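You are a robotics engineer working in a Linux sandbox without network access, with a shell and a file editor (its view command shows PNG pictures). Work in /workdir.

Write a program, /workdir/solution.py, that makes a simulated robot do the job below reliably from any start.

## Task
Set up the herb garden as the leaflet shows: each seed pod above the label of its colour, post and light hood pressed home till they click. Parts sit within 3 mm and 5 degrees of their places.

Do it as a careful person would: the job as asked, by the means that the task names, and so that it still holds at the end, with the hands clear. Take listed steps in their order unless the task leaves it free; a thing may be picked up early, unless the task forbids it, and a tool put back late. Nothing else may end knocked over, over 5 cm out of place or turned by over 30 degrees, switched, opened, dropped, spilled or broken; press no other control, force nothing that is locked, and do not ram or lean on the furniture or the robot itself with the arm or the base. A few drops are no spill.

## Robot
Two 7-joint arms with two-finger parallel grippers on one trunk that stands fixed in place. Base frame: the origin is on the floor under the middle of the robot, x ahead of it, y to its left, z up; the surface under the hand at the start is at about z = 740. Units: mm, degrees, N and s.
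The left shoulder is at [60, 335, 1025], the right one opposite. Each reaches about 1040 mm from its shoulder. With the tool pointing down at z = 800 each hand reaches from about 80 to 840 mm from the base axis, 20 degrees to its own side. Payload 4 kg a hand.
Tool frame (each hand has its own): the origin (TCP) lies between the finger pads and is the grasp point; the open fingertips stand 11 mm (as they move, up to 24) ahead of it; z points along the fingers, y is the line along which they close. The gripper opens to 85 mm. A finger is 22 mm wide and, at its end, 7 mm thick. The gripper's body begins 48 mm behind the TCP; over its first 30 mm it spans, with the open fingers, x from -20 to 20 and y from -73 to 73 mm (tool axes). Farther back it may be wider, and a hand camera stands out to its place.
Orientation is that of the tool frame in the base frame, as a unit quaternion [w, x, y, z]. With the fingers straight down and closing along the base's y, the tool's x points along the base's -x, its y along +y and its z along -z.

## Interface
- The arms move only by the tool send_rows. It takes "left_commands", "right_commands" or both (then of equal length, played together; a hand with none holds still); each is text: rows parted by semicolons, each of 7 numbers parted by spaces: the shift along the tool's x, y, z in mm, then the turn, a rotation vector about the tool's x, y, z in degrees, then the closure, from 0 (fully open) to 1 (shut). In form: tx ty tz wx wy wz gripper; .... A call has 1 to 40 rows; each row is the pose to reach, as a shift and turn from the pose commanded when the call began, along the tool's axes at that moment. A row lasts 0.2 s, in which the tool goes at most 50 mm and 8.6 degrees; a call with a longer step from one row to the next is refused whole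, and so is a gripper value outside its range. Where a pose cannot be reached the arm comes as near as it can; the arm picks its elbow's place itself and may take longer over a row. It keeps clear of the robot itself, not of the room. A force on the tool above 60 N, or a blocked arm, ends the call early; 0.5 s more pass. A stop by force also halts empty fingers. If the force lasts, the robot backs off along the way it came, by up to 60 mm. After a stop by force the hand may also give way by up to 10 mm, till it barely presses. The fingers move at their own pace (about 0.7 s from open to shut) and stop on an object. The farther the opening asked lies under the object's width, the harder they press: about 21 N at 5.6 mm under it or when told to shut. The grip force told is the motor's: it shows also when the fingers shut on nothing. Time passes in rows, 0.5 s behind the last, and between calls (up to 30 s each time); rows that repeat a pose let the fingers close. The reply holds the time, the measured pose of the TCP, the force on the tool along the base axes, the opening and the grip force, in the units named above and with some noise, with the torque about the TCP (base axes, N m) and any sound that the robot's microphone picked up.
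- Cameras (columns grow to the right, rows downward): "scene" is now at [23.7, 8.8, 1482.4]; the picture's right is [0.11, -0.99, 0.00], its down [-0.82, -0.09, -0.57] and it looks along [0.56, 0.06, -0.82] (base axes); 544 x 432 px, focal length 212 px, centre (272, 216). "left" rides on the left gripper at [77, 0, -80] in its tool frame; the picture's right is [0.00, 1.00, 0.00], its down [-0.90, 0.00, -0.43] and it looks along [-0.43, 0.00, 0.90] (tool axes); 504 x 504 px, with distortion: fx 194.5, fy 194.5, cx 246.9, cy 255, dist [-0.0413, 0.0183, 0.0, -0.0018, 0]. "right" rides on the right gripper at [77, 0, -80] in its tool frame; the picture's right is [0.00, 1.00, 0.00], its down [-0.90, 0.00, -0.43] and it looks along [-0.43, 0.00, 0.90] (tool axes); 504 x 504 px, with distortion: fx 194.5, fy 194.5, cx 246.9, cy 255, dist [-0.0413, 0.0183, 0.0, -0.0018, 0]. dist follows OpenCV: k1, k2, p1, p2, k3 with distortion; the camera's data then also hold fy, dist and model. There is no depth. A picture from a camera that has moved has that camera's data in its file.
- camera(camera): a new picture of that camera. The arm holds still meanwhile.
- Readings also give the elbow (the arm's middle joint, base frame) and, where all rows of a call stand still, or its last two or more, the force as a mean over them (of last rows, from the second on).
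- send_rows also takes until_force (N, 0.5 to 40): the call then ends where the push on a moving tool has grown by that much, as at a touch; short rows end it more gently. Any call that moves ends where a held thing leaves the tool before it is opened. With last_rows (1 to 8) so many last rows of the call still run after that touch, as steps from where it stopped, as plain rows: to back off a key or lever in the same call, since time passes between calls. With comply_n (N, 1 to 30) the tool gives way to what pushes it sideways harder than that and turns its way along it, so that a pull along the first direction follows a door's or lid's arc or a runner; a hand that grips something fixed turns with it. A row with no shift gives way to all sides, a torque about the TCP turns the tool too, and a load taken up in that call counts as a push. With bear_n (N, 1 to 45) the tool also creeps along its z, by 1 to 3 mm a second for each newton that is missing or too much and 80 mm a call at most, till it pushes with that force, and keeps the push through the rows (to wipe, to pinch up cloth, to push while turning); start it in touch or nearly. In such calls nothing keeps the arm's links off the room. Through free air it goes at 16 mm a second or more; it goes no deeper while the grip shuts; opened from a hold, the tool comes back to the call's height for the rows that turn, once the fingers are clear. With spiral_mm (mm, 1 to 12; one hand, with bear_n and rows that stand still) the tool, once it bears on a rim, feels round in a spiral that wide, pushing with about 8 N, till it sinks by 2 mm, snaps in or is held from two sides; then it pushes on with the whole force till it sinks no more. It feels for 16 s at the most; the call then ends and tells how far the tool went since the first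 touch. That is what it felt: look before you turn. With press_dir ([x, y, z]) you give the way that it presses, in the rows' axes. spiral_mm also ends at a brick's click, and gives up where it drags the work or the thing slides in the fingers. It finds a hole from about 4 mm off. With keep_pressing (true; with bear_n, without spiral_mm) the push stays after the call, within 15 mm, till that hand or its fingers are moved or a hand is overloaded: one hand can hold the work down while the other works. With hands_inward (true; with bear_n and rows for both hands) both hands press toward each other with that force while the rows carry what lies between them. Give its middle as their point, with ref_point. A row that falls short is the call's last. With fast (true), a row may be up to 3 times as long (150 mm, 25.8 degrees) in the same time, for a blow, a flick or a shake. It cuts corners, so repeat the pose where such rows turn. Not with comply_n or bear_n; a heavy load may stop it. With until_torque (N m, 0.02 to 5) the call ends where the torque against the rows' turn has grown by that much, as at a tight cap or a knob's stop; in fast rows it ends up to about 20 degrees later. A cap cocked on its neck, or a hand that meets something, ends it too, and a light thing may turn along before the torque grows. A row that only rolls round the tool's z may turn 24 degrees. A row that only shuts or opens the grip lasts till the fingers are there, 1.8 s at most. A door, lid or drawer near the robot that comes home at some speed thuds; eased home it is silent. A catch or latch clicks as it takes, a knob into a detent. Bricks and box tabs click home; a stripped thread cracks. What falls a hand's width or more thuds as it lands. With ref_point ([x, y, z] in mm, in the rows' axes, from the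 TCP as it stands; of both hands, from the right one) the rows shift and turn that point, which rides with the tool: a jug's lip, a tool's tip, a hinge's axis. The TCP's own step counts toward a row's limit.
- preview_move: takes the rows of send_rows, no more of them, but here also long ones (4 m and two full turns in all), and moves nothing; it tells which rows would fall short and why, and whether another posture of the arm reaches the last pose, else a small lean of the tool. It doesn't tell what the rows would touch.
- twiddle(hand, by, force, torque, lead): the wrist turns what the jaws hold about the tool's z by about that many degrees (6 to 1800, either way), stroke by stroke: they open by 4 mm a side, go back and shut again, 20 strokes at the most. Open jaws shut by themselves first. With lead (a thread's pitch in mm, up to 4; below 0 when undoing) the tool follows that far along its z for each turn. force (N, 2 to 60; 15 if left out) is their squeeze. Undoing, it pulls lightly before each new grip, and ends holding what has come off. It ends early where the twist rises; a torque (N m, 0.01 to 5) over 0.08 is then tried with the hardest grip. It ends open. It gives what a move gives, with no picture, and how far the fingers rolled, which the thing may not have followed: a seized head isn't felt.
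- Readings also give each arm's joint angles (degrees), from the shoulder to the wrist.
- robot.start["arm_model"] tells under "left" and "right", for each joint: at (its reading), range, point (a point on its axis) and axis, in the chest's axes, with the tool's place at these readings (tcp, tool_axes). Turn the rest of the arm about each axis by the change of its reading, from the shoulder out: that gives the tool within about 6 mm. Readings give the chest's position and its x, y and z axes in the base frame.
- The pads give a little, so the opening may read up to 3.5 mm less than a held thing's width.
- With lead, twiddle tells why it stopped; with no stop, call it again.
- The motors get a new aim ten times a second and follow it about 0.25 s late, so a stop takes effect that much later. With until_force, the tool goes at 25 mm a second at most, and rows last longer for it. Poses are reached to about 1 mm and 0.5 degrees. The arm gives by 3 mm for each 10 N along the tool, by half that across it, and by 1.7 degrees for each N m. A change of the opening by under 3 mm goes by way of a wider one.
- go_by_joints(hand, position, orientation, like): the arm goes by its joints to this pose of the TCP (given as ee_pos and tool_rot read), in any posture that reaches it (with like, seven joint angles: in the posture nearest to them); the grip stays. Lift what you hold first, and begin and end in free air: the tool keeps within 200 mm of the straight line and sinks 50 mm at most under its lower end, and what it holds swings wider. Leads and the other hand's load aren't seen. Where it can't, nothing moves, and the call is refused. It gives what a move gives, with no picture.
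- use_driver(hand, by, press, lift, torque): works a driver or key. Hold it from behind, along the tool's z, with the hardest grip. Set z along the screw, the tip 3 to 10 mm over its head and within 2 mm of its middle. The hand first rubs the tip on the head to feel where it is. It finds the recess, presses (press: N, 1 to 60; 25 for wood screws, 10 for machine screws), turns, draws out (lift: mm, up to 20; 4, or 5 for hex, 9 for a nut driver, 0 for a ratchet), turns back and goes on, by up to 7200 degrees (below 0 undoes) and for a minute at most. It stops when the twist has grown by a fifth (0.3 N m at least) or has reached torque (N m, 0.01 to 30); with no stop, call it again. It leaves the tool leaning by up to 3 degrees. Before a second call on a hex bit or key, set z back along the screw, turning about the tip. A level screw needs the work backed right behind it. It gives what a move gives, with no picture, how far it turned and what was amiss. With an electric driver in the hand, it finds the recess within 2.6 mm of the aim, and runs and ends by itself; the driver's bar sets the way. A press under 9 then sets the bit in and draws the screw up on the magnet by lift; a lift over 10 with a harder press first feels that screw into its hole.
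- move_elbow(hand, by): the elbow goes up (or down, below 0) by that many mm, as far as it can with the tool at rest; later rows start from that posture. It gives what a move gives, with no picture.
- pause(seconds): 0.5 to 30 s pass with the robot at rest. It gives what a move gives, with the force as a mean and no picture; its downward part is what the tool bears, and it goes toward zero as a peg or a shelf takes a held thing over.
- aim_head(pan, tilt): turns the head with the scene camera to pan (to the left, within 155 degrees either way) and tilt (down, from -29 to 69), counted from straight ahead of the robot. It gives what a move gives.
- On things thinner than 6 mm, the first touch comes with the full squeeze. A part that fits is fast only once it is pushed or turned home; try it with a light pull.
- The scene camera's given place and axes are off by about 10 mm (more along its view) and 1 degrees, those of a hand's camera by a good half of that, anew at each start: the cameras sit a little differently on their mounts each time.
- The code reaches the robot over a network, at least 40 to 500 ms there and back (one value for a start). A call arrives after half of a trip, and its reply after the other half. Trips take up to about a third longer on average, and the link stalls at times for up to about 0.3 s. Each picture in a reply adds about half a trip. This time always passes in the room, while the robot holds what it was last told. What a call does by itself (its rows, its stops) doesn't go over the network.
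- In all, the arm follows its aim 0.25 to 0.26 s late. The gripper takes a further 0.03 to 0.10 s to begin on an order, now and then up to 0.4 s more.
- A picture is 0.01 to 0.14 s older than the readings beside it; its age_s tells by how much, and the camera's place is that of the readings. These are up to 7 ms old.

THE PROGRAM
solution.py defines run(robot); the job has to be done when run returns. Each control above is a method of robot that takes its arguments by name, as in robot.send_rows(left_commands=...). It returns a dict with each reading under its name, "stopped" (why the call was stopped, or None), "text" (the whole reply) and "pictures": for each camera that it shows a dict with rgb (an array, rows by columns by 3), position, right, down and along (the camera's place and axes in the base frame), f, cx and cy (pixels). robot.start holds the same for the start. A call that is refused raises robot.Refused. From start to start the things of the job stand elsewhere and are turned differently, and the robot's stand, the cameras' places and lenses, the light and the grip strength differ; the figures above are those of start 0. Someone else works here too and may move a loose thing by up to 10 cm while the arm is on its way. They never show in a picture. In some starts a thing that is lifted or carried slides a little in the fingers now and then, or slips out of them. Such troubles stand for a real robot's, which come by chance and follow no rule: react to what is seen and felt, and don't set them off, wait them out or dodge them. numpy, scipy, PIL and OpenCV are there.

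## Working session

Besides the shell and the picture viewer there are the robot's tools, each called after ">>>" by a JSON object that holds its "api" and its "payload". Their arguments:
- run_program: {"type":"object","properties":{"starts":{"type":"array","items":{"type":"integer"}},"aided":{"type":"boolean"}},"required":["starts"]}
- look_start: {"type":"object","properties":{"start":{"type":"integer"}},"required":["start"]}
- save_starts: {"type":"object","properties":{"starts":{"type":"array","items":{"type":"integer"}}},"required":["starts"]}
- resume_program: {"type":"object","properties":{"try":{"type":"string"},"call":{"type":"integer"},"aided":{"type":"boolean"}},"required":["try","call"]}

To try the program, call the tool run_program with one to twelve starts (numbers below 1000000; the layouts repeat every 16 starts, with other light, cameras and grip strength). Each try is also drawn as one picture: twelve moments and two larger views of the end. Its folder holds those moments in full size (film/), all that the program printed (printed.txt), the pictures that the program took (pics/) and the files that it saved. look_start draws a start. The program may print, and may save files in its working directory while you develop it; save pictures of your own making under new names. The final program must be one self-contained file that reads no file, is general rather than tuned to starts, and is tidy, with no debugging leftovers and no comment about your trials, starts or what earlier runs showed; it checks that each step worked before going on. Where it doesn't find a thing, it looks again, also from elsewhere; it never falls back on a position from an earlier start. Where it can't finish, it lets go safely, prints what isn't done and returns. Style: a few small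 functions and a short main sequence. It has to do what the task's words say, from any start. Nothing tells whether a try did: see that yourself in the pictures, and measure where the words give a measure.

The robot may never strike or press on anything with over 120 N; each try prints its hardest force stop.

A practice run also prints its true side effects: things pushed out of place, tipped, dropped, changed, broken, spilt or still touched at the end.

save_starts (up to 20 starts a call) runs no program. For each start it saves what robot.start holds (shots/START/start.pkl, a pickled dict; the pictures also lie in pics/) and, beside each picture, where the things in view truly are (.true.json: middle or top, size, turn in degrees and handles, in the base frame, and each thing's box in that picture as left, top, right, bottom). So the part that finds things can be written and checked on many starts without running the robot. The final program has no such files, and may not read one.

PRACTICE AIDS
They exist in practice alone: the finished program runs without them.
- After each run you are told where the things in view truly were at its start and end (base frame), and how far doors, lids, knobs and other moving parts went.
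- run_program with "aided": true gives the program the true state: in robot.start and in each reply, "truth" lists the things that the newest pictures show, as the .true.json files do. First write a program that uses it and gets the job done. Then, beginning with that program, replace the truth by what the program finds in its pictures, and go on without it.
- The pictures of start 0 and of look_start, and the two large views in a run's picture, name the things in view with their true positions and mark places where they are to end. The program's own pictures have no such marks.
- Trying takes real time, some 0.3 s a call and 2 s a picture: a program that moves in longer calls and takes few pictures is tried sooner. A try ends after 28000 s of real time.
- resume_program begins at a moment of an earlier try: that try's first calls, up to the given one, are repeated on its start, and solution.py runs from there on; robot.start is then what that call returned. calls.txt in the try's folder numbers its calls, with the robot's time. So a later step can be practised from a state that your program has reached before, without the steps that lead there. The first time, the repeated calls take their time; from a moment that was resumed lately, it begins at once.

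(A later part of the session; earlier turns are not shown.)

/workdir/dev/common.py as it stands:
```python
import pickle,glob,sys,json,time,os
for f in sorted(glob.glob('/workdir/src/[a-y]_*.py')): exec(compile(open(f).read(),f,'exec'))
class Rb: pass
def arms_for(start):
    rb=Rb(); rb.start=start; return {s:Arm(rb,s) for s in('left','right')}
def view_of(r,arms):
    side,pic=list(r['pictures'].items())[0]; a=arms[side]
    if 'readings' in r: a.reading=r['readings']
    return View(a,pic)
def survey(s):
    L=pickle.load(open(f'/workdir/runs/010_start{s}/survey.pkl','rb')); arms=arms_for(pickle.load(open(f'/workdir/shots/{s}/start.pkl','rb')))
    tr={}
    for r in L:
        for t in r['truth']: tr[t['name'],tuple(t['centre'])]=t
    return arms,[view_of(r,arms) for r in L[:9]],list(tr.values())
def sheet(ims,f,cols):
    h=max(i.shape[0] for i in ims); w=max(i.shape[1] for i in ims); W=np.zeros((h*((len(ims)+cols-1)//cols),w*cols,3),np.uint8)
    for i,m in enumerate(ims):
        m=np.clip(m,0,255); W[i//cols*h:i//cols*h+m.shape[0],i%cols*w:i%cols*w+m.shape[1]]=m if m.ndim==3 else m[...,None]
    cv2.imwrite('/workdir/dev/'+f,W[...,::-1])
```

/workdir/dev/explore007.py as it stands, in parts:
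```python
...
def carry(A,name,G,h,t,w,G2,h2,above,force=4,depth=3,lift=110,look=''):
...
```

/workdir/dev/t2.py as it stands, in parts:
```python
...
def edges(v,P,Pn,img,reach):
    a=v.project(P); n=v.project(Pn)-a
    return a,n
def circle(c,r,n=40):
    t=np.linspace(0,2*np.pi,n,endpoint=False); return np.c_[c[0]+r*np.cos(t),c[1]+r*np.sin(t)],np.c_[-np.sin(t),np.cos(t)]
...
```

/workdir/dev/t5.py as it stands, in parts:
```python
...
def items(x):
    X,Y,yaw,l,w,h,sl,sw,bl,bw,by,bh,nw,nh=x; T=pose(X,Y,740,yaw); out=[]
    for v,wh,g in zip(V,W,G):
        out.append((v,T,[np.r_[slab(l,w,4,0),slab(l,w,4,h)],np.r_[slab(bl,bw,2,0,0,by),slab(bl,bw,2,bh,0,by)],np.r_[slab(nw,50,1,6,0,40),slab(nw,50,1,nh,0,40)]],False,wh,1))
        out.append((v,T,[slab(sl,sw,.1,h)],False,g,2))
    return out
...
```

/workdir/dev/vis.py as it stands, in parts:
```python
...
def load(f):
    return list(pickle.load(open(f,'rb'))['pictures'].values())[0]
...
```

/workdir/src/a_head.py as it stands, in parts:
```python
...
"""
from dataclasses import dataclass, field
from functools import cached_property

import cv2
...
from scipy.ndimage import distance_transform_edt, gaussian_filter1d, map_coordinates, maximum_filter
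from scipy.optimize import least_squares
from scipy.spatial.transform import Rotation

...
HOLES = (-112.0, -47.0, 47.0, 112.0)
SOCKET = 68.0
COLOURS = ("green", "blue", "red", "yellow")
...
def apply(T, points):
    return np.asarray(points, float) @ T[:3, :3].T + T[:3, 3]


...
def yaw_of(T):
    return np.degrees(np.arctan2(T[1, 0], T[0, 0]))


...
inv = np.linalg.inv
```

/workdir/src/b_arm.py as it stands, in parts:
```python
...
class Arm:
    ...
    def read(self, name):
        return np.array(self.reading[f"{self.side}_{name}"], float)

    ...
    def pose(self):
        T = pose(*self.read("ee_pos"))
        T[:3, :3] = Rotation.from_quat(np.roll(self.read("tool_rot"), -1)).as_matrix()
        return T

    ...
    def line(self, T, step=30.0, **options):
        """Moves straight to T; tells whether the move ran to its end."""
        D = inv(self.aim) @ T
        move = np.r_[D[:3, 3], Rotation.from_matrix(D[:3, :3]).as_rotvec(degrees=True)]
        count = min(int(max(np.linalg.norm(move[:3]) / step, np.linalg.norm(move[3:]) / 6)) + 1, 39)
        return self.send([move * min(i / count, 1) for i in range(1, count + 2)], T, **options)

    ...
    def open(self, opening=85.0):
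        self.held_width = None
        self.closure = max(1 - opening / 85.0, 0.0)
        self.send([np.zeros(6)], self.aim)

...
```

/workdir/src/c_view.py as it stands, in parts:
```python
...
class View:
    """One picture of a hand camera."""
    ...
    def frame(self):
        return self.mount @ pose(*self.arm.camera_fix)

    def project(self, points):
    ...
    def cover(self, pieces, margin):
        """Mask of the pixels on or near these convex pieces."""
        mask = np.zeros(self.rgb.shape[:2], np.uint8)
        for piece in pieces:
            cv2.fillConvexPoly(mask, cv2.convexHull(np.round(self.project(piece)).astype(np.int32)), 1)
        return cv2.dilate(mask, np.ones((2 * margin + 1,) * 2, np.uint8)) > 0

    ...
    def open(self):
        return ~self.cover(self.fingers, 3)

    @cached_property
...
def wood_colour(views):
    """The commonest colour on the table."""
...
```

```bash
cd /workdir
cat > src/b_parts.py <<'E'

# ---------------------------------------------------------------- parts

def lathe(*profile, x=0.0):
    """A convex turned piece from (radius, height) pairs."""
    turn = np.arange(32) * np.pi / 16
    return np.array([(x + r * np.cos(a), r * np.sin(a), z) for r, z in profile for a in turn])


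def slab(half_x, half_y, radius, low, high, y=0.0):
    """A box with rounded upright edges."""
    ring = lathe((radius, low), (radius, high)) @ pose(yaw=5.6)[:3, :3]
    return ring + np.sign(ring) * [half_x - radius, half_y - radius, 0] + [0, y, 0]


def post_piece(low, high):
    return np.array([(side * x, y, z) for x, y in ((13.75, -9), (8, 9)) for side in (-1, 1) for z in (low, high)])


@dataclass(eq=False)
class Outline:
    """Convex pieces whose common silhouette shows as an edge in one mix of the colours."""
    mix: str
    pieces: list
    hole: bool = False


@dataclass
class Kind:
    blocks: list                 # rounded boxes that it fills: x, y, half x, half y, radius, top
    outlines: list
    grasps: list = ()            # x, y, heading, width
    grip: float = 0.0            # height of the grip above the foot
    seat: float = 0.0            # height of its foot above the table when it is in place
    lead: float = 0.0            # height above the seat at which it is still free
    slack: float = 0.0           # it is in once it is this near to its seat
    turns: tuple = (0,)          # turns in which it fits


@dataclass(eq=False)
class Part:
    name: str
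    T: np.ndarray

    @property
    def kind(self):
        return KINDS[self.name]

    @property
    def middle(self):
        return apply(self.T, [0, 0, self.kind.blocks[0][-1] / 2])

    @property
    def pieces(self):
        return [apply(self.T, piece) for line in self.kind.outlines if not line.hole for piece in line.pieces]


def all_round(width):
    return [(0, 0, heading, width) for heading in ANY]


def pod(colour):
    return Kind([(0, 0, 13.5, 13.5, 13.5, 47)],
                [Outline(colour, [lathe((13.3, 35), (13.3, 47))]),
                 Outline("dark", [lathe((10.5, 0), (12.7, 7), (12.7, 35))])],
                all_round(26.5), 42, 50.5, 43, 12, ANY)


# Weights of red, green and blue that give 0 on the table and about 1 on the thing.
MIXES = {"white": (-7, 0, 7), "glass": (-11, 11, 0), "deck": (-3, 6, -3), "dark": (-0.5, -0.5, -0.5),
         "green": (-2, 2, 0), "blue": (-1.4, 0, 1.4), "red": (1.7, -1.7, 0), "yellow": (0, 1.9, -1.9),
         "knob": (3, -6, 3)}
ANY = tuple(range(0, 360, 15))
KINDS = {
    "tank": Kind([(0, 0, 150, 50, 11, 70), (0, SOCKET, 22, 18, 2, 70)],
                 [Outline("white", [slab(150, 50, 11, 0, 70), slab(22, 18, 1, 0, 68, SOCKET)])]),
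    "deck": Kind([(0, 0, 150, 50, 11, 10), (0, 0, 12, 12, 12, 30)],
                 [Outline("deck", [slab(150, 50, 11, 6, 10)]), Outline("knob", [lathe((11, 10), (11, 29))])]
                 + [Outline("deck", [lathe((17.2, z), x=u) for z in (6, 10)], True) for u in HOLES],
                 all_round(22), 24, 64, 14, 2.5, (0, 180)),
    "pot": Kind([(0, 0, 20, 20, 20, 39)],
                [Outline("dark", [lathe((13.5, 0), (16.5, 4), (16.5, 28)), lathe((20, 28), (20, 32), (17, 39))])],
                all_round(41), 32, 46.5, 35, 14, ANY),
    **{colour: pod(colour) for colour in COLOURS},
    "dome": Kind([(0, 0, 21, 21, 21, 37)],
                 [Outline("glass", [lathe((21, 0), (21, 26), (18, 32), (10, 36.5))])],
                 all_round(42), 22, 77.5, 28, 2.5, ANY),
    "post": Kind([(0, 0, 14, 9, 1, 170)],
                 [Outline("dark", [post_piece(158, 170)]), Outline("white", [post_piece(0, 158)])],
                 [(0, 0, 0, 18), (0, 0, 180, 18)]
                 + [(-1.5 * side, -4.1, heading + 17.7 * side, 26.2) for side in (-1, 1) for heading in (90, 270)],
                 154, 30, 48, 2.5),
    "hood": Kind([(0, 0, 130, 25, 5, 24), (0, SOCKET, 22, 19, 1, 24), (0, 40, 14, 20, 1, 24)],
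                 [Outline("white", [slab(130, 25, 5, 0, 22), slab(14, 20, 1, 10, 22, 40),
                                    slab(22, 18.5, 1, 0, 24, SOCKET)]),
                  Outline("deck", [slab(111, 12, 1, 22.5, 22.6)])],
                 [(0, SOCKET, 90, 44), (0, SOCKET, 270, 44)], 13, 184, 24, 2.5),
    "stand": Kind([(0, 0, 32, 28, 1, 36)], [Outline("red", [slab(30, 26, 1, 0, 34)])]),
}
E
mv src/b_arm.py src/c_arm.py; mv src/c_view.py src/d_view.py
cat > src/e_fit.py <<'E'

# ---------------------------------------------------------------- measuring

def silhouette(eye, outline, T):
    """Points along the silhouette as seen from `eye`, and the outward normal of the sight cone at each."""
    cones, points, normals = [], [], []
    for piece in outline.pieces:
        rays = apply(T, piece) - eye
        ahead = rays.mean(0)
        across = np.cross(ahead, [0.6, 0.8, 0.0])
        flat = rays @ np.c_[across, np.cross(ahead, across) / np.linalg.norm(ahead)] / (rays @ ahead)[:, None]
        corners = rays[cv2.convexHull(np.float32(flat * 1000), returnPoints=False)[:, 0]]
        after = np.roll(corners, -1, 0)
        outward = np.cross(after, corners)
        outward /= np.linalg.norm(outward, axis=1)[:, None] + 1e-9
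        ends = np.cumsum(np.linalg.norm(after - corners, axis=1))
        along = np.arange(0.7, ends[-1], 1.5)
        side = np.searchsorted(ends, along)
        back = (ends[side] - along) / np.diff(ends, prepend=0)[side]
        points.append(after[side] + back[:, None] * (corners - after)[side])
        normals.append(outward[side])
        cones.append(outward)
    keep = []
    for k, rays in enumerate(points):
        outside = [(rays @ cone.T).max(1) > 0 for j, cone in enumerate(cones) if j != k]
        keep.append(np.all([flag != outline.hole for flag in outside] + [np.ones(len(rays), bool)], axis=0))
    keep = np.concatenate(keep)
    return np.vstack(points)[keep] + eye, np.vstack(normals)[keep]


def find_edges(view, outline, T, reach, visible):
    """Looks across the silhouette for its edge.

    Gives the points, the outward gradient (pixels per mm) and how many pixels the edge
    lies outside of each, NaN where there is none.
    """
    points, normals = silhouette(view.frame[:3, 3], outline, T)
    uv = view.project(points)
    travelled = np.cumsum(np.linalg.norm(np.diff(uv, axis=0, prepend=uv[:1]), axis=1))
    keep = (np.diff(travelled // 2.5, prepend=-1) > 0) & map_coordinates(visible, uv.T[::-1], order=0)
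    points, normals, uv = points[keep], normals[keep], uv[keep]
    sight = points - view.frame[:3, 3]
    tangent = view.project(points + np.cross(sight, normals) / np.linalg.norm(sight, axis=1)[:, None] * 0.1) - uv
    outward = tangent[:, ::-1] * [1, -1] / np.linalg.norm(tangent, axis=1)[:, None]
    scale = ((view.project(points + 0.1 * normals) - uv) * outward).sum(1) * 10
    outward *= np.sign(scale)[:, None]
    if not len(points):
        return points, normals, scale
    steps = np.arange(-reach - 2, reach + 2.01, 0.25)
    where = np.float32(uv[:, None] + steps[:, None] * outward[:, None])
    colours = cv2.remap(view.balanced, where[..., 0], where[..., 1], cv2.INTER_CUBIC, None, cv2.BORDER_REPLICATE)
    profile = colours @ MIXES[outline.mix] / colours.mean((1, 2))[:, None] * (1 if outline.hole else -1)
    slope = 4 * gaussian_filter1d(profile, 3, axis=1, order=1, mode="nearest")
    peaks = (slope > np.roll(slope, 1, 1)) & (slope >= np.roll(slope, -1, 1)) & (abs(steps) <= reach)
    merit = np.where(peaks & (slope > 0.07), slope * np.exp(-0.5 * (steps / reach) ** 2), 0)
    best = merit.argmax(1)
    return points, normals * abs(scale)[:, None], np.where(merit.max(1) > 0, steps[best], np.nan)


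def lever(frame, points, gradient):
    """Change of each edge (pixels) per mm and degree that the points move in `frame`."""
    pull, arm = gradient @ frame[:3, :3], apply(inv(frame), points)
    return np.c_[pull, np.radians(np.cross(arm, pull)[:, ::-1])]


def fit(views, parts, play, hiding=(), pivot=None, arms=(), reaches=(5, 3, 2, 2)):
    """Moves the parts, within `play` (mm and degrees about a level frame or `pivot`), onto their edges.

    The cameras of `arms` are corrected along with them. Gives for each part the share of its
    silhouette that was found.
    """
    movers = list(parts) + list(arms)
    spread = np.concatenate([play] * len(parts) + [CAMERA_PLAY] * len(arms))
    moved = np.concatenate([np.zeros(6)] * len(parts) + [arm.camera_fix for arm in arms])
    frames = [pose(*part.middle) if pivot is None else pivot for part in parts]
    starts = [inv(frame) @ part.T for frame, part in zip(frames, parts)]
    visible = [view.open & ~view.cover(hiding, 2) for view in views]
    for reach in reaches:
        rows, offsets, owners = [], [], []
        for (view, mask), (k, part) in product(zip(views, visible), enumerate(parts)):
            for outline in part.kind.outlines:
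                points, gradient, offset = find_edges(view, outline, part.T, reach, mask)
                block = np.zeros((len(points), len(movers), 6))
                block[:, k] = lever(frames[k] @ pose(*moved[6 * k:6 * k + 3]), points, gradient)
                if view.arm in arms:
                    block[:, movers.index(view.arm)] = -lever(view.frame, points, gradient)
                rows.append(block.reshape(len(points), moved.size) * spread)
                offsets.append(offset)
                owners.append(np.full(len(points), k))
        offsets, owners = np.concatenate(offsets), np.concatenate(owners)
        found = ~np.isnan(offsets)
        A, b, step = np.vstack(rows)[found], offsets[found], np.zeros(moved.size)
        for width in (reach / 2, reach / 3, reach / 5, reach / 5):
            weighted = A.T / (1 + ((b - A @ step) / width) ** 2)
            step = np.linalg.solve(weighted @ A + np.eye(moved.size), weighted @ b - moved / spread)
        moved += step * spread
        for k, part in enumerate(parts):
            part.T = frames[k] @ pose(*moved[6 * k:6 * k + 6]) @ starts[k]
        for k, arm in enumerate(arms, len(parts)):
            arm.camera_fix = moved[6 * k:6 * k + 6].copy()
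    hits = owners[found][abs(b - A @ step) < 1.0]
    return np.bincount(hits, minlength=len(parts)) / (np.bincount(owners, minlength=len(parts)) + 4)


CAMERA_PLAY = (3.0, 3.0, 6.0, 0.8, 0.8, 0.8)
STANDING = (10.0, 10.0, 0.05, 10.0, 0.01, 0.01)
E
python3 - <<'E'
s=open('/workdir/src/a_head.py').read()
s=s.replace("from dataclasses import dataclass, field\nfrom functools import cached_property","from dataclasses import dataclass\nfrom functools import cached_property\nfrom itertools import product").replace("from scipy.optimize import least_squares\n","")
open('/workdir/src/a_head.py','w').write(s)
s=open('/workdir/src/d_view.py').read()
s=s.replace('''        return ~self.cover(self.fingers, 3)
''','''        mask = np.zeros(self.rgb.shape[:2], bool)
        mask[4:-4, 4:-4] = True
        return mask & ~self.cover(self.fingers, 3)

    @cached_property
    def balanced(self):
        """The picture with the table made grey."""
        return self.rgb / np.float32(np.exp([0, *self.arm.wood[:2]]))
''')
open('/workdir/src/d_view.py','w').write(s)
E
cat >> dev/common.py <<'E'
HT={'tank':(18,70),'deck':(0,30),'pot':(0,39),'dome':(0,37),'post':(0,170),'hood':(31,24)}
def truth_parts(tr):
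    out=[]
    for t in tr:
        w=t['name'].split(); n=w[0] if w[-1]=='pod' else w[-1]
        if n not in KINDS or (n=='pot' and w[0]!='net'): continue
        c,h=HT.get(n,(0,47)); T=pose(*t['centre'],t['yaw'])@pose(0,-c,-h/2)
        if abs(T[2,3]-740)<1.1: T[2,3]=740
        p=Part(n,T); p.raw=t; out.append(p)
    return out
def run_pics(d):
    s=int(d.split('start')[-1]); st=pickle.load(open(f'/workdir/shots/{s}/start.pkl','rb')); arms=arms_for(st)
    V=[View(a,st['pictures'][k]) for k,a in arms.items()]; F=sorted(glob.glob(d+'/p[0-9]*.pkl')); tr={}
    for f in F[:7]:
        r=pickle.load(open(f,'rb')); V.append(view_of(r,arms))
        for t in r['truth']: tr[t['name'],tuple(t['centre'])]=t
    return arms,V,list(tr.values()),F[7:]
def all_surveys():
    for s in (1,2,3,4,8,10,12,15): yield (s,*survey(s))
    for d in sorted(glob.glob('/workdir/runs/01[12]_*')): yield (int(d.split('start')[-1]),*run_pics(d)[:3])
def set_wood(arms,V):
    for a in arms.values(): a.wood=wood_colour([v for v in V if v.arm is a])
def overlay(v,parts,size=300,hiding=(),gain=1.4):
    Q=[];O=[]
    for p in parts:
        for o in p.kind.outlines:
            P,g,off=find_edges(v,o,p.T,2,v.open&~v.cover(hiding,2)); Q.append(v.project(P)); O.append(off)
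    q=np.vstack(Q); O=np.concatenate(O)
    if not len(q): return np.zeros((size,size,3))
    c=(q.min(0)+q.max(0))/2; h=(q.max(0)-q.min(0)).max()/2+10; k=size/2/h
    im=cv2.warpAffine(np.clip(v.rgb*gain*110/np.median(v.rgb[:300]),0,255).astype(np.uint8),np.array([[k,0,size/2-k*c[0]],[0,k,size/2-k*c[1]]]),(size,size),flags=cv2.INTER_CUBIC)
    for a,o in zip((q-c)*k+size/2,O): cv2.circle(im,tuple(np.round(a).astype(int)),1,(0,255,255) if abs(o)<1 else (255,0,255),-1)
    return im
E
cat > dev/t10.py <<'E'
from common import *
import collections
np.set_printoptions(suppress=True,linewidth=200)
E=collections.defaultdict(list); ims=[]
for s,arms,V,tr in all_surveys():
    set_wood(arms,V); P=truth_parts(tr); T0=[p.T.copy() for p in P]; t0=time.time()
    sup=fit(V,P,STANDING,arms=list(arms.values()),reaches=(6,4,3,2,2))
    e=np.array([(p.T-T)[:2,3] for p,T in zip(P,T0)])
    print(s,round(time.time()-t0,1),arms['left'].camera_fix.round(1),arms['right'].camera_fix.round(1),'err',e.mean(0).round(1),e.std(0).round(1))
    for p,T,u in zip(P,T0,sup): E[p.name].append([*(inv(T)@p.T)[:2,3],yaw_of(inv(T)@p.T) if len(p.kind.turns)<3 else 0,u])
    if s in(3,8): ims+=[overlay(V[i],[p for p in P if p.name==n][:1]) for n,i in(('tank',2),('tank',5),('hood',7),('post',2),('post',3),('deck',3))]
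for k,v in E.items(): v=np.array(v); print(k,v.mean(0).round(2),v.std(0).round(2),v[:,3].min().round(2))
sheet(ims,'a.png',6)
E
cd dev; python3 t10.py
```

```text
1 1.0 [-0.5  0.1 -1.6  0.  -0.6  0.7] [-3.4 -2.4  2.3 -0.3 -0.4 -0.2] err [-1.1  0.5] [0.5 0.7]
2 0.9 [-6.9 -5.9 -1.6  0.4 -0.3  0.4] [ 3.1 -0.6  2.9  0.4 -0.2  0.4] err [-1.3  0. ] [0.5 0.4]
3 1.0 [-1.  -0.9 -1.6 -0.  -0.3 -0.3] [-3.1  3.8  4.5 -0.1  0.1  0. ] err [ 0.8 -1.6] [0.6 0.4]
4 0.9 [ 2.   4.   1.1 -0.2  0.1 -0.2] [-3.1 -2.6  2.4  0.  -0.2 -0.1] err [-0.1  0.9] [0.8 0.6]
8 1.0 [ 0.9 -5.5  1.   0.3  0.5 -0.7] [-3.3 -1.9 -6.2 -0.7 -0.  -0.3] err [-0.4  1.1] [0.6 0.4]
10 1.0 [-1.   5.1 -4.9 -1.1 -0.3  0.2] [ 2.3 -0.7  3.6 -0.5 -0.4 -0.2] err [0.4 0.6] [0.5 0.7]
12 0.9 [  0.3  -0.3 -12.4  -0.    0.2   0.2] [ 4.6  0.4 -1.5 -0.9 -0.3 -0.3] err [ 0.1 -0.7] [0.7 0.5]
15 0.9 [ 2.   2.1 -3.3  0.   0.4 -0.1] [ 2.7  1.  -9.9  0.4 -0.3  0.7] err [ 0.3 -1. ] [0.6 0.5]
17 0.9 [-1.9 -1.  -3.7 -0.3  0.3 -0. ] [-0.4  2.2  2.3  0.5  0.4  0.8] err [-1.   0.4] [0.5 0.5]
19 0.9 [ 1.1 -1.1  5.1  0.6  0.7 -0.3] [-4.2  0.6  6.3 -0.1 -0.7 -0. ] err [ 1.5 -0. ] [0.4 0.6]
23 1.0 [ 1.3  3.5  5.   0.2 -0.   0.3] [-1.2 -1.8  6.   0.3  0.1 -0. ] err [-0.6 -0.2] [0.5 0.6]
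24 1.0 [-6.6  4.9  9.3  0.3 -0.8  0.4] [ 0.1  1.7  2.6 -0.3  0.1 -0. ] err [ 0.6 -0.5] [0.5 0.5]
32 1.0 [-5.5 -2.3  0.3  0.  -0.4 -0. ] [ 1.4  3.   4.9 -0.8  0.   0.5] err [0.4 0.5] [0.2 0.5]
34 1.0 [ 6.1  2.3  6.   0.2  0.  -0.6] [-3.8 -8.5 11.7  0.6 -0.5  0.2] err [-0.5 -0.4] [0.4 0.6]
36 1.0 [ 3.5  3.7 -3.2  0.3  0.6 -0.6] [ 2.  -0.8 -5.3 -0.4  0.3 -0.1] err [-0.6  0.9] [0.7 0.6]
37 1.0 [ 2.2 -0.9 12.4 -0.1  0.4 -0.3] [-2.9 -0.5 13.3  0.3 -0.7 -0.4] err [ 1.1 -0.5] [1.8 2. ]
38 0.9 [  4.7  -0.6 -14.6  -0.1  -0.3   0.1] [-1.8  1.2 -6.   0.   0.   0.2] err [1.  0.6] [0.4 0.6]
41 1.0 [-3.5 -2.9  7.5 -0.1 -0.7 -0.3] [-6.   0.8 -0.8  0.1  0.2  0.2] err [-0.3  1.2] [0.5 0.5]
42 1.0 [ 0.6 -2.9  3.8  0.4  0.3 -0. ] [ 0.  -0.5 -5.5 -0.1  0.1  0. ] err [-0.2 -0.3] [0.5 0.5]
43 0.9 [ 4.8 -3.1 -1.6 -0.4  0.1  0.1] [ 0.4 -2.  -3.9 -0.3  0.1  0.2] err [-0.5 -0.1] [0.6 0.4]
tank [-0.25 -0.44 -0.07  0.78] [0.63 0.7  0.26 0.04] 0.71
deck [-0.09  0.53 -0.06  0.92] [0.87 0.84 0.16 0.02] 0.89
pot [ 0.03 -0.08  0.    0.79] [0.9  1.05 0.   0.05] 0.68
green [-0.04 -0.04  0.    0.78] [0.79 1.14 0.   0.03] 0.69
dome [ 0.04 -0.18  0.    0.81] [1.29 0.92 0.   0.08] 0.27
blue [0.12 0.54 0.   0.75] [0.84 0.91 0.   0.04] 0.65
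red [0.21 0.25 0.   0.8 ] [1.02 0.61 0.   0.04] 0.69
yellow [-0.22 -0.05  0.    0.73] [0.79 0.86 0.   0.03] 0.65
post [ 0.32 -0.28  0.25  0.51] [1.03 0.93 1.02 0.08] 0.39
hood [-0.03  0.55 -0.02  0.84] [1.2  0.95 0.28 0.03] 0.79
```

View /workdir/dev/a.png

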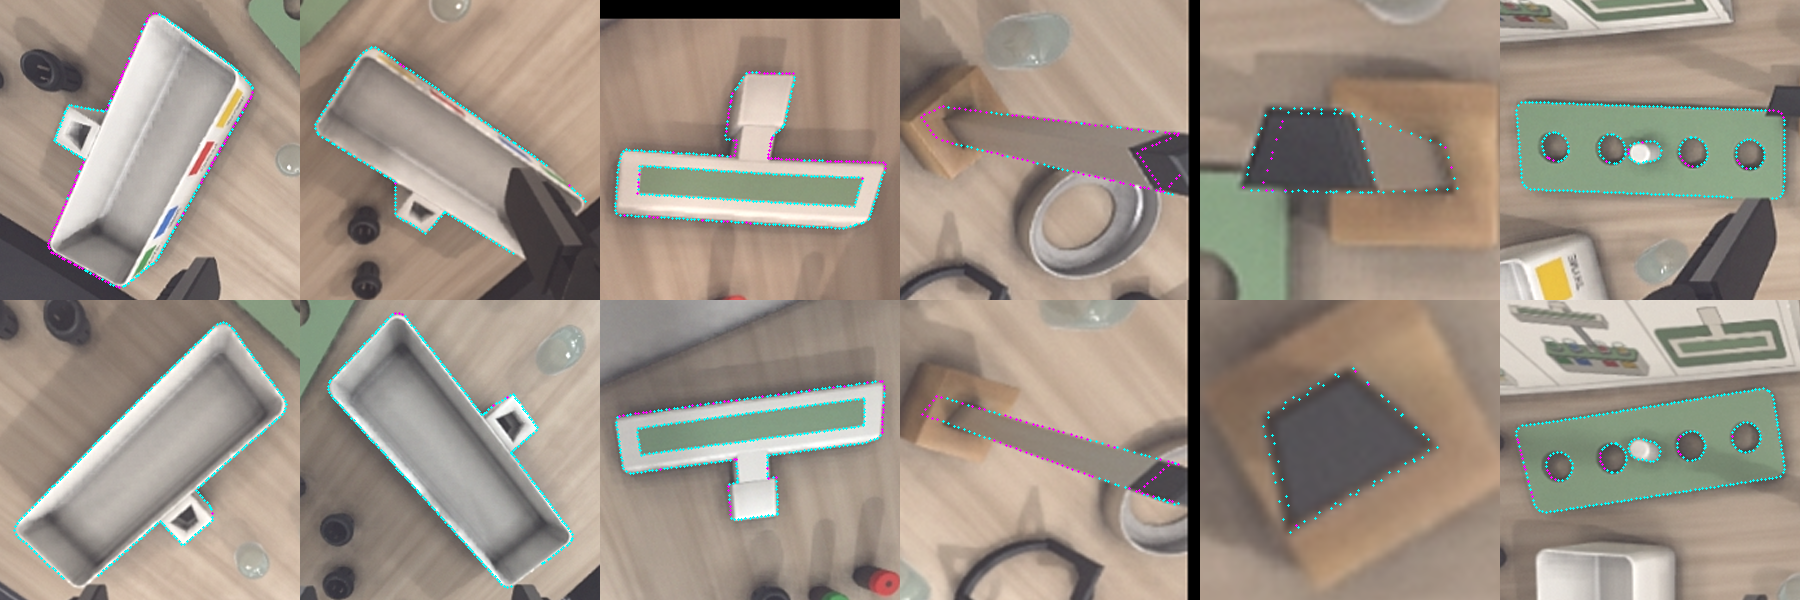

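```bash
cd /workdir && wc -l src/*.py dev/*.py && cat src/a_head.py src/b_parts.py
```

```text
   68 src/a_head.py
   99 src/b_parts.py
  155 src/c_arm.py
   98 src/d_view.py
  106 src/e_fit.py
  194 dev/aided.py
   54 dev/base.py
   53 dev/common.py
   88 dev/explore007.py
   75 dev/fit.py
   14 dev/lay.py
   18 dev/mont.py
    7 dev/t1.py
   13 dev/t10.py
   16 dev/t2.py
   19 dev/t3.py
   17 dev/t4.py
   34 dev/t5.py
   38 dev/t6.py
   13 dev/t7.py
   14 dev/t8.py
    9 dev/t9.py
   56 dev/vis.py
 1258 total
"""Sets up the herb garden: deck, net pots, seed pods, domes, lamp post, light hood.

Poses are 4 x 4 matrices in the base frame (mm). A part's origin is the middle of its
foot; its x runs along the garden and its y points to the garden's rear (the socket).
"""
from dataclasses import dataclass
from functools import cached_property
from itertools import product

import cv2
import numpy as np
from scipy.ndimage import distance_transform_edt, gaussian_filter1d, map_coordinates, maximum_filter
from scipy.spatial.transform import Rotation

TABLE = 740.0
TRAVEL = 1010.0          # height of the TCP for long moves
UP = np.array([0.0, 0.0, 1.0])
HOLES = (-112.0, -47.0, 47.0, 112.0)
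SOCKET = 68.0
COLOURS = ("green", "blue", "red", "yellow")


class Trouble(Exception):
    """A step did not work; it may be tried again."""


# ---------------------------------------------------------------- geometry

def pose(x=0.0, y=0.0, z=0.0, yaw=0.0, pitch=0.0, roll=0.0):
    (ca, cb, cc), (sa, sb, sc) = (f(np.radians([yaw, pitch, roll])) for f in (np.cos, np.sin))
    return np.array([[ca * cb, ca * sb * sc - sa * cc, ca * sb * cc + sa * sc, x],
                     [sa * cb, sa * sb * sc + ca * cc, sa * sb * cc - ca * sc, y],
                     [-sb, cb * sc, cb * cc, z],
                     [0.0, 0.0, 0.0, 1.0]])


def tool(point, heading, tilt):
    """The tool with its camera toward `heading` and its fingers swung that way by `tilt`."""
    return pose(*point, heading, -tilt, 180.0)


def apply(T, points):
    return np.asarray(points, float) @ T[:3, :3].T + T[:3, 3]


def raised(T, height):
    return pose(z=height) @ T


def yaw_of(T):
    return np.degrees(np.arctan2(T[1, 0], T[0, 0]))


def lean_of(T):
    return np.degrees(np.arccos(np.clip(T[2, 2], -1, 1)))


def gap(A, B):
    """Level distance between two poses."""
    return np.linalg.norm(A[:2, 3] - B[:2, 3])


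def wrap(angle):
    return (angle + 180.0) % 360.0 - 180.0


inv = np.linalg.inv


# ---------------------------------------------------------------- parts

def lathe(*profile, x=0.0):
    """A convex turned piece from (radius, height) pairs."""
    turn = np.arange(32) * np.pi / 16
    return np.array([(x + r * np.cos(a), r * np.sin(a), z) for r, z in profile for a in turn])


def slab(half_x, half_y, radius, low, high, y=0.0):
    """A box with rounded upright edges."""
    ring = lathe((radius, low), (radius, high)) @ pose(yaw=5.6)[:3, :3]
    return ring + np.sign(ring) * [half_x - radius, half_y - radius, 0] + [0, y, 0]


def post_piece(low, high):
    return np.array([(side * x, y, z) for x, y in ((13.75, -9), (8, 9)) for side in (-1, 1) for z in (low, high)])


@dataclass(eq=False)
class Outline:
    """Convex pieces whose common silhouette shows as an edge in one mix of the colours."""
    mix: str
    pieces: list
    hole: bool = False


@dataclass
class Kind:
    blocks: list                 # rounded boxes that it fills: x, y, half x, half y, radius, top
    outlines: list
    grasps: list = ()            # x, y, heading, width
    grip: float = 0.0            # height of the grip above the foot
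    seat: float = 0.0            # height of its foot above the table when it is in place
    lead: float = 0.0            # height above the seat at which it is still free
    slack: float = 0.0           # it is in once it is this near to its seat
    turns: tuple = (0,)          # turns in which it fits


@dataclass(eq=False)
class Part:
    name: str
    T: np.ndarray

    @property
    def kind(self):
        return KINDS[self.name]

    @property
    def middle(self):
        return apply(self.T, [0, 0, self.kind.blocks[0][-1] / 2])

    @property
    def pieces(self):
        return [apply(self.T, piece) for line in self.kind.outlines if not line.hole for piece in line.pieces]


def all_round(width):
    return [(0, 0, heading, width) for heading in ANY]


def pod(colour):
    return Kind([(0, 0, 13.5, 13.5, 13.5, 47)],
                [Outline(colour, [lathe((13.3, 35), (13.3, 47))]),
                 Outline("dark", [lathe((10.5, 0), (12.7, 7), (12.7, 35))])],
                all_round(26.5), 42, 50.5, 43, 12, ANY)


# Weights of red, green and blue that give 0 on the table and about 1 on the thing.
MIXES = {"white": (-7, 0, 7), "glass": (-11, 11, 0), "deck": (-3, 6, -3), "dark": (-0.5, -0.5, -0.5),
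         "green": (-2, 2, 0), "blue": (-1.4, 0, 1.4), "red": (1.7, -1.7, 0), "yellow": (0, 1.9, -1.9),
         "knob": (3, -6, 3)}
ANY = tuple(range(0, 360, 15))
KINDS = {
    "tank": Kind([(0, 0, 150, 50, 11, 70), (0, SOCKET, 22, 18, 2, 70)],
                 [Outline("white", [slab(150, 50, 11, 0, 70), slab(22, 18, 1, 0, 68, SOCKET)])]),
    "deck": Kind([(0, 0, 150, 50, 11, 10), (0, 0, 12, 12, 12, 30)],
                 [Outline("deck", [slab(150, 50, 11, 6, 10)]), Outline("knob", [lathe((11, 10), (11, 29))])]
                 + [Outline("deck", [lathe((17.2, z), x=u) for z in (6, 10)], True) for u in HOLES],
                 all_round(22), 24, 64, 14, 2.5, (0, 180)),
    "pot": Kind([(0, 0, 20, 20, 20, 39)],
                [Outline("dark", [lathe((13.5, 0), (16.5, 4), (16.5, 28)), lathe((20, 28), (20, 32), (17, 39))])],
                all_round(41), 32, 46.5, 35, 14, ANY),
    **{colour: pod(colour) for colour in COLOURS},
    "dome": Kind([(0, 0, 21, 21, 21, 37)],
                 [Outline("glass", [lathe((21, 0), (21, 26), (18, 32), (10, 36.5))])],
                 all_round(42), 22, 77.5, 28, 2.5, ANY),
    "post": Kind([(0, 0, 14, 9, 1, 170)],
                 [Outline("dark", [post_piece(158, 170)]), Outline("white", [post_piece(0, 158)])],
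                 [(0, 0, 0, 18), (0, 0, 180, 18)]
                 + [(-1.5 * side, -4.1, heading + 17.7 * side, 26.2) for side in (-1, 1) for heading in (90, 270)],
                 154, 30, 48, 2.5),
    "hood": Kind([(0, 0, 130, 25, 5, 24), (0, SOCKET, 22, 19, 1, 24), (0, 40, 14, 20, 1, 24)],
                 [Outline("white", [slab(130, 25, 5, 0, 22), slab(14, 20, 1, 10, 22, 40),
                                    slab(22, 18.5, 1, 0, 24, SOCKET)]),
                  Outline("deck", [slab(111, 12, 1, 22.5, 22.6)])],
                 [(0, SOCKET, 90, 44), (0, SOCKET, 270, 44)], 13, 184, 24, 2.5),
    "stand": Kind([(0, 0, 32, 28, 1, 36)], [Outline("red", [slab(30, 26, 1, 0, 34)])]),
}
```

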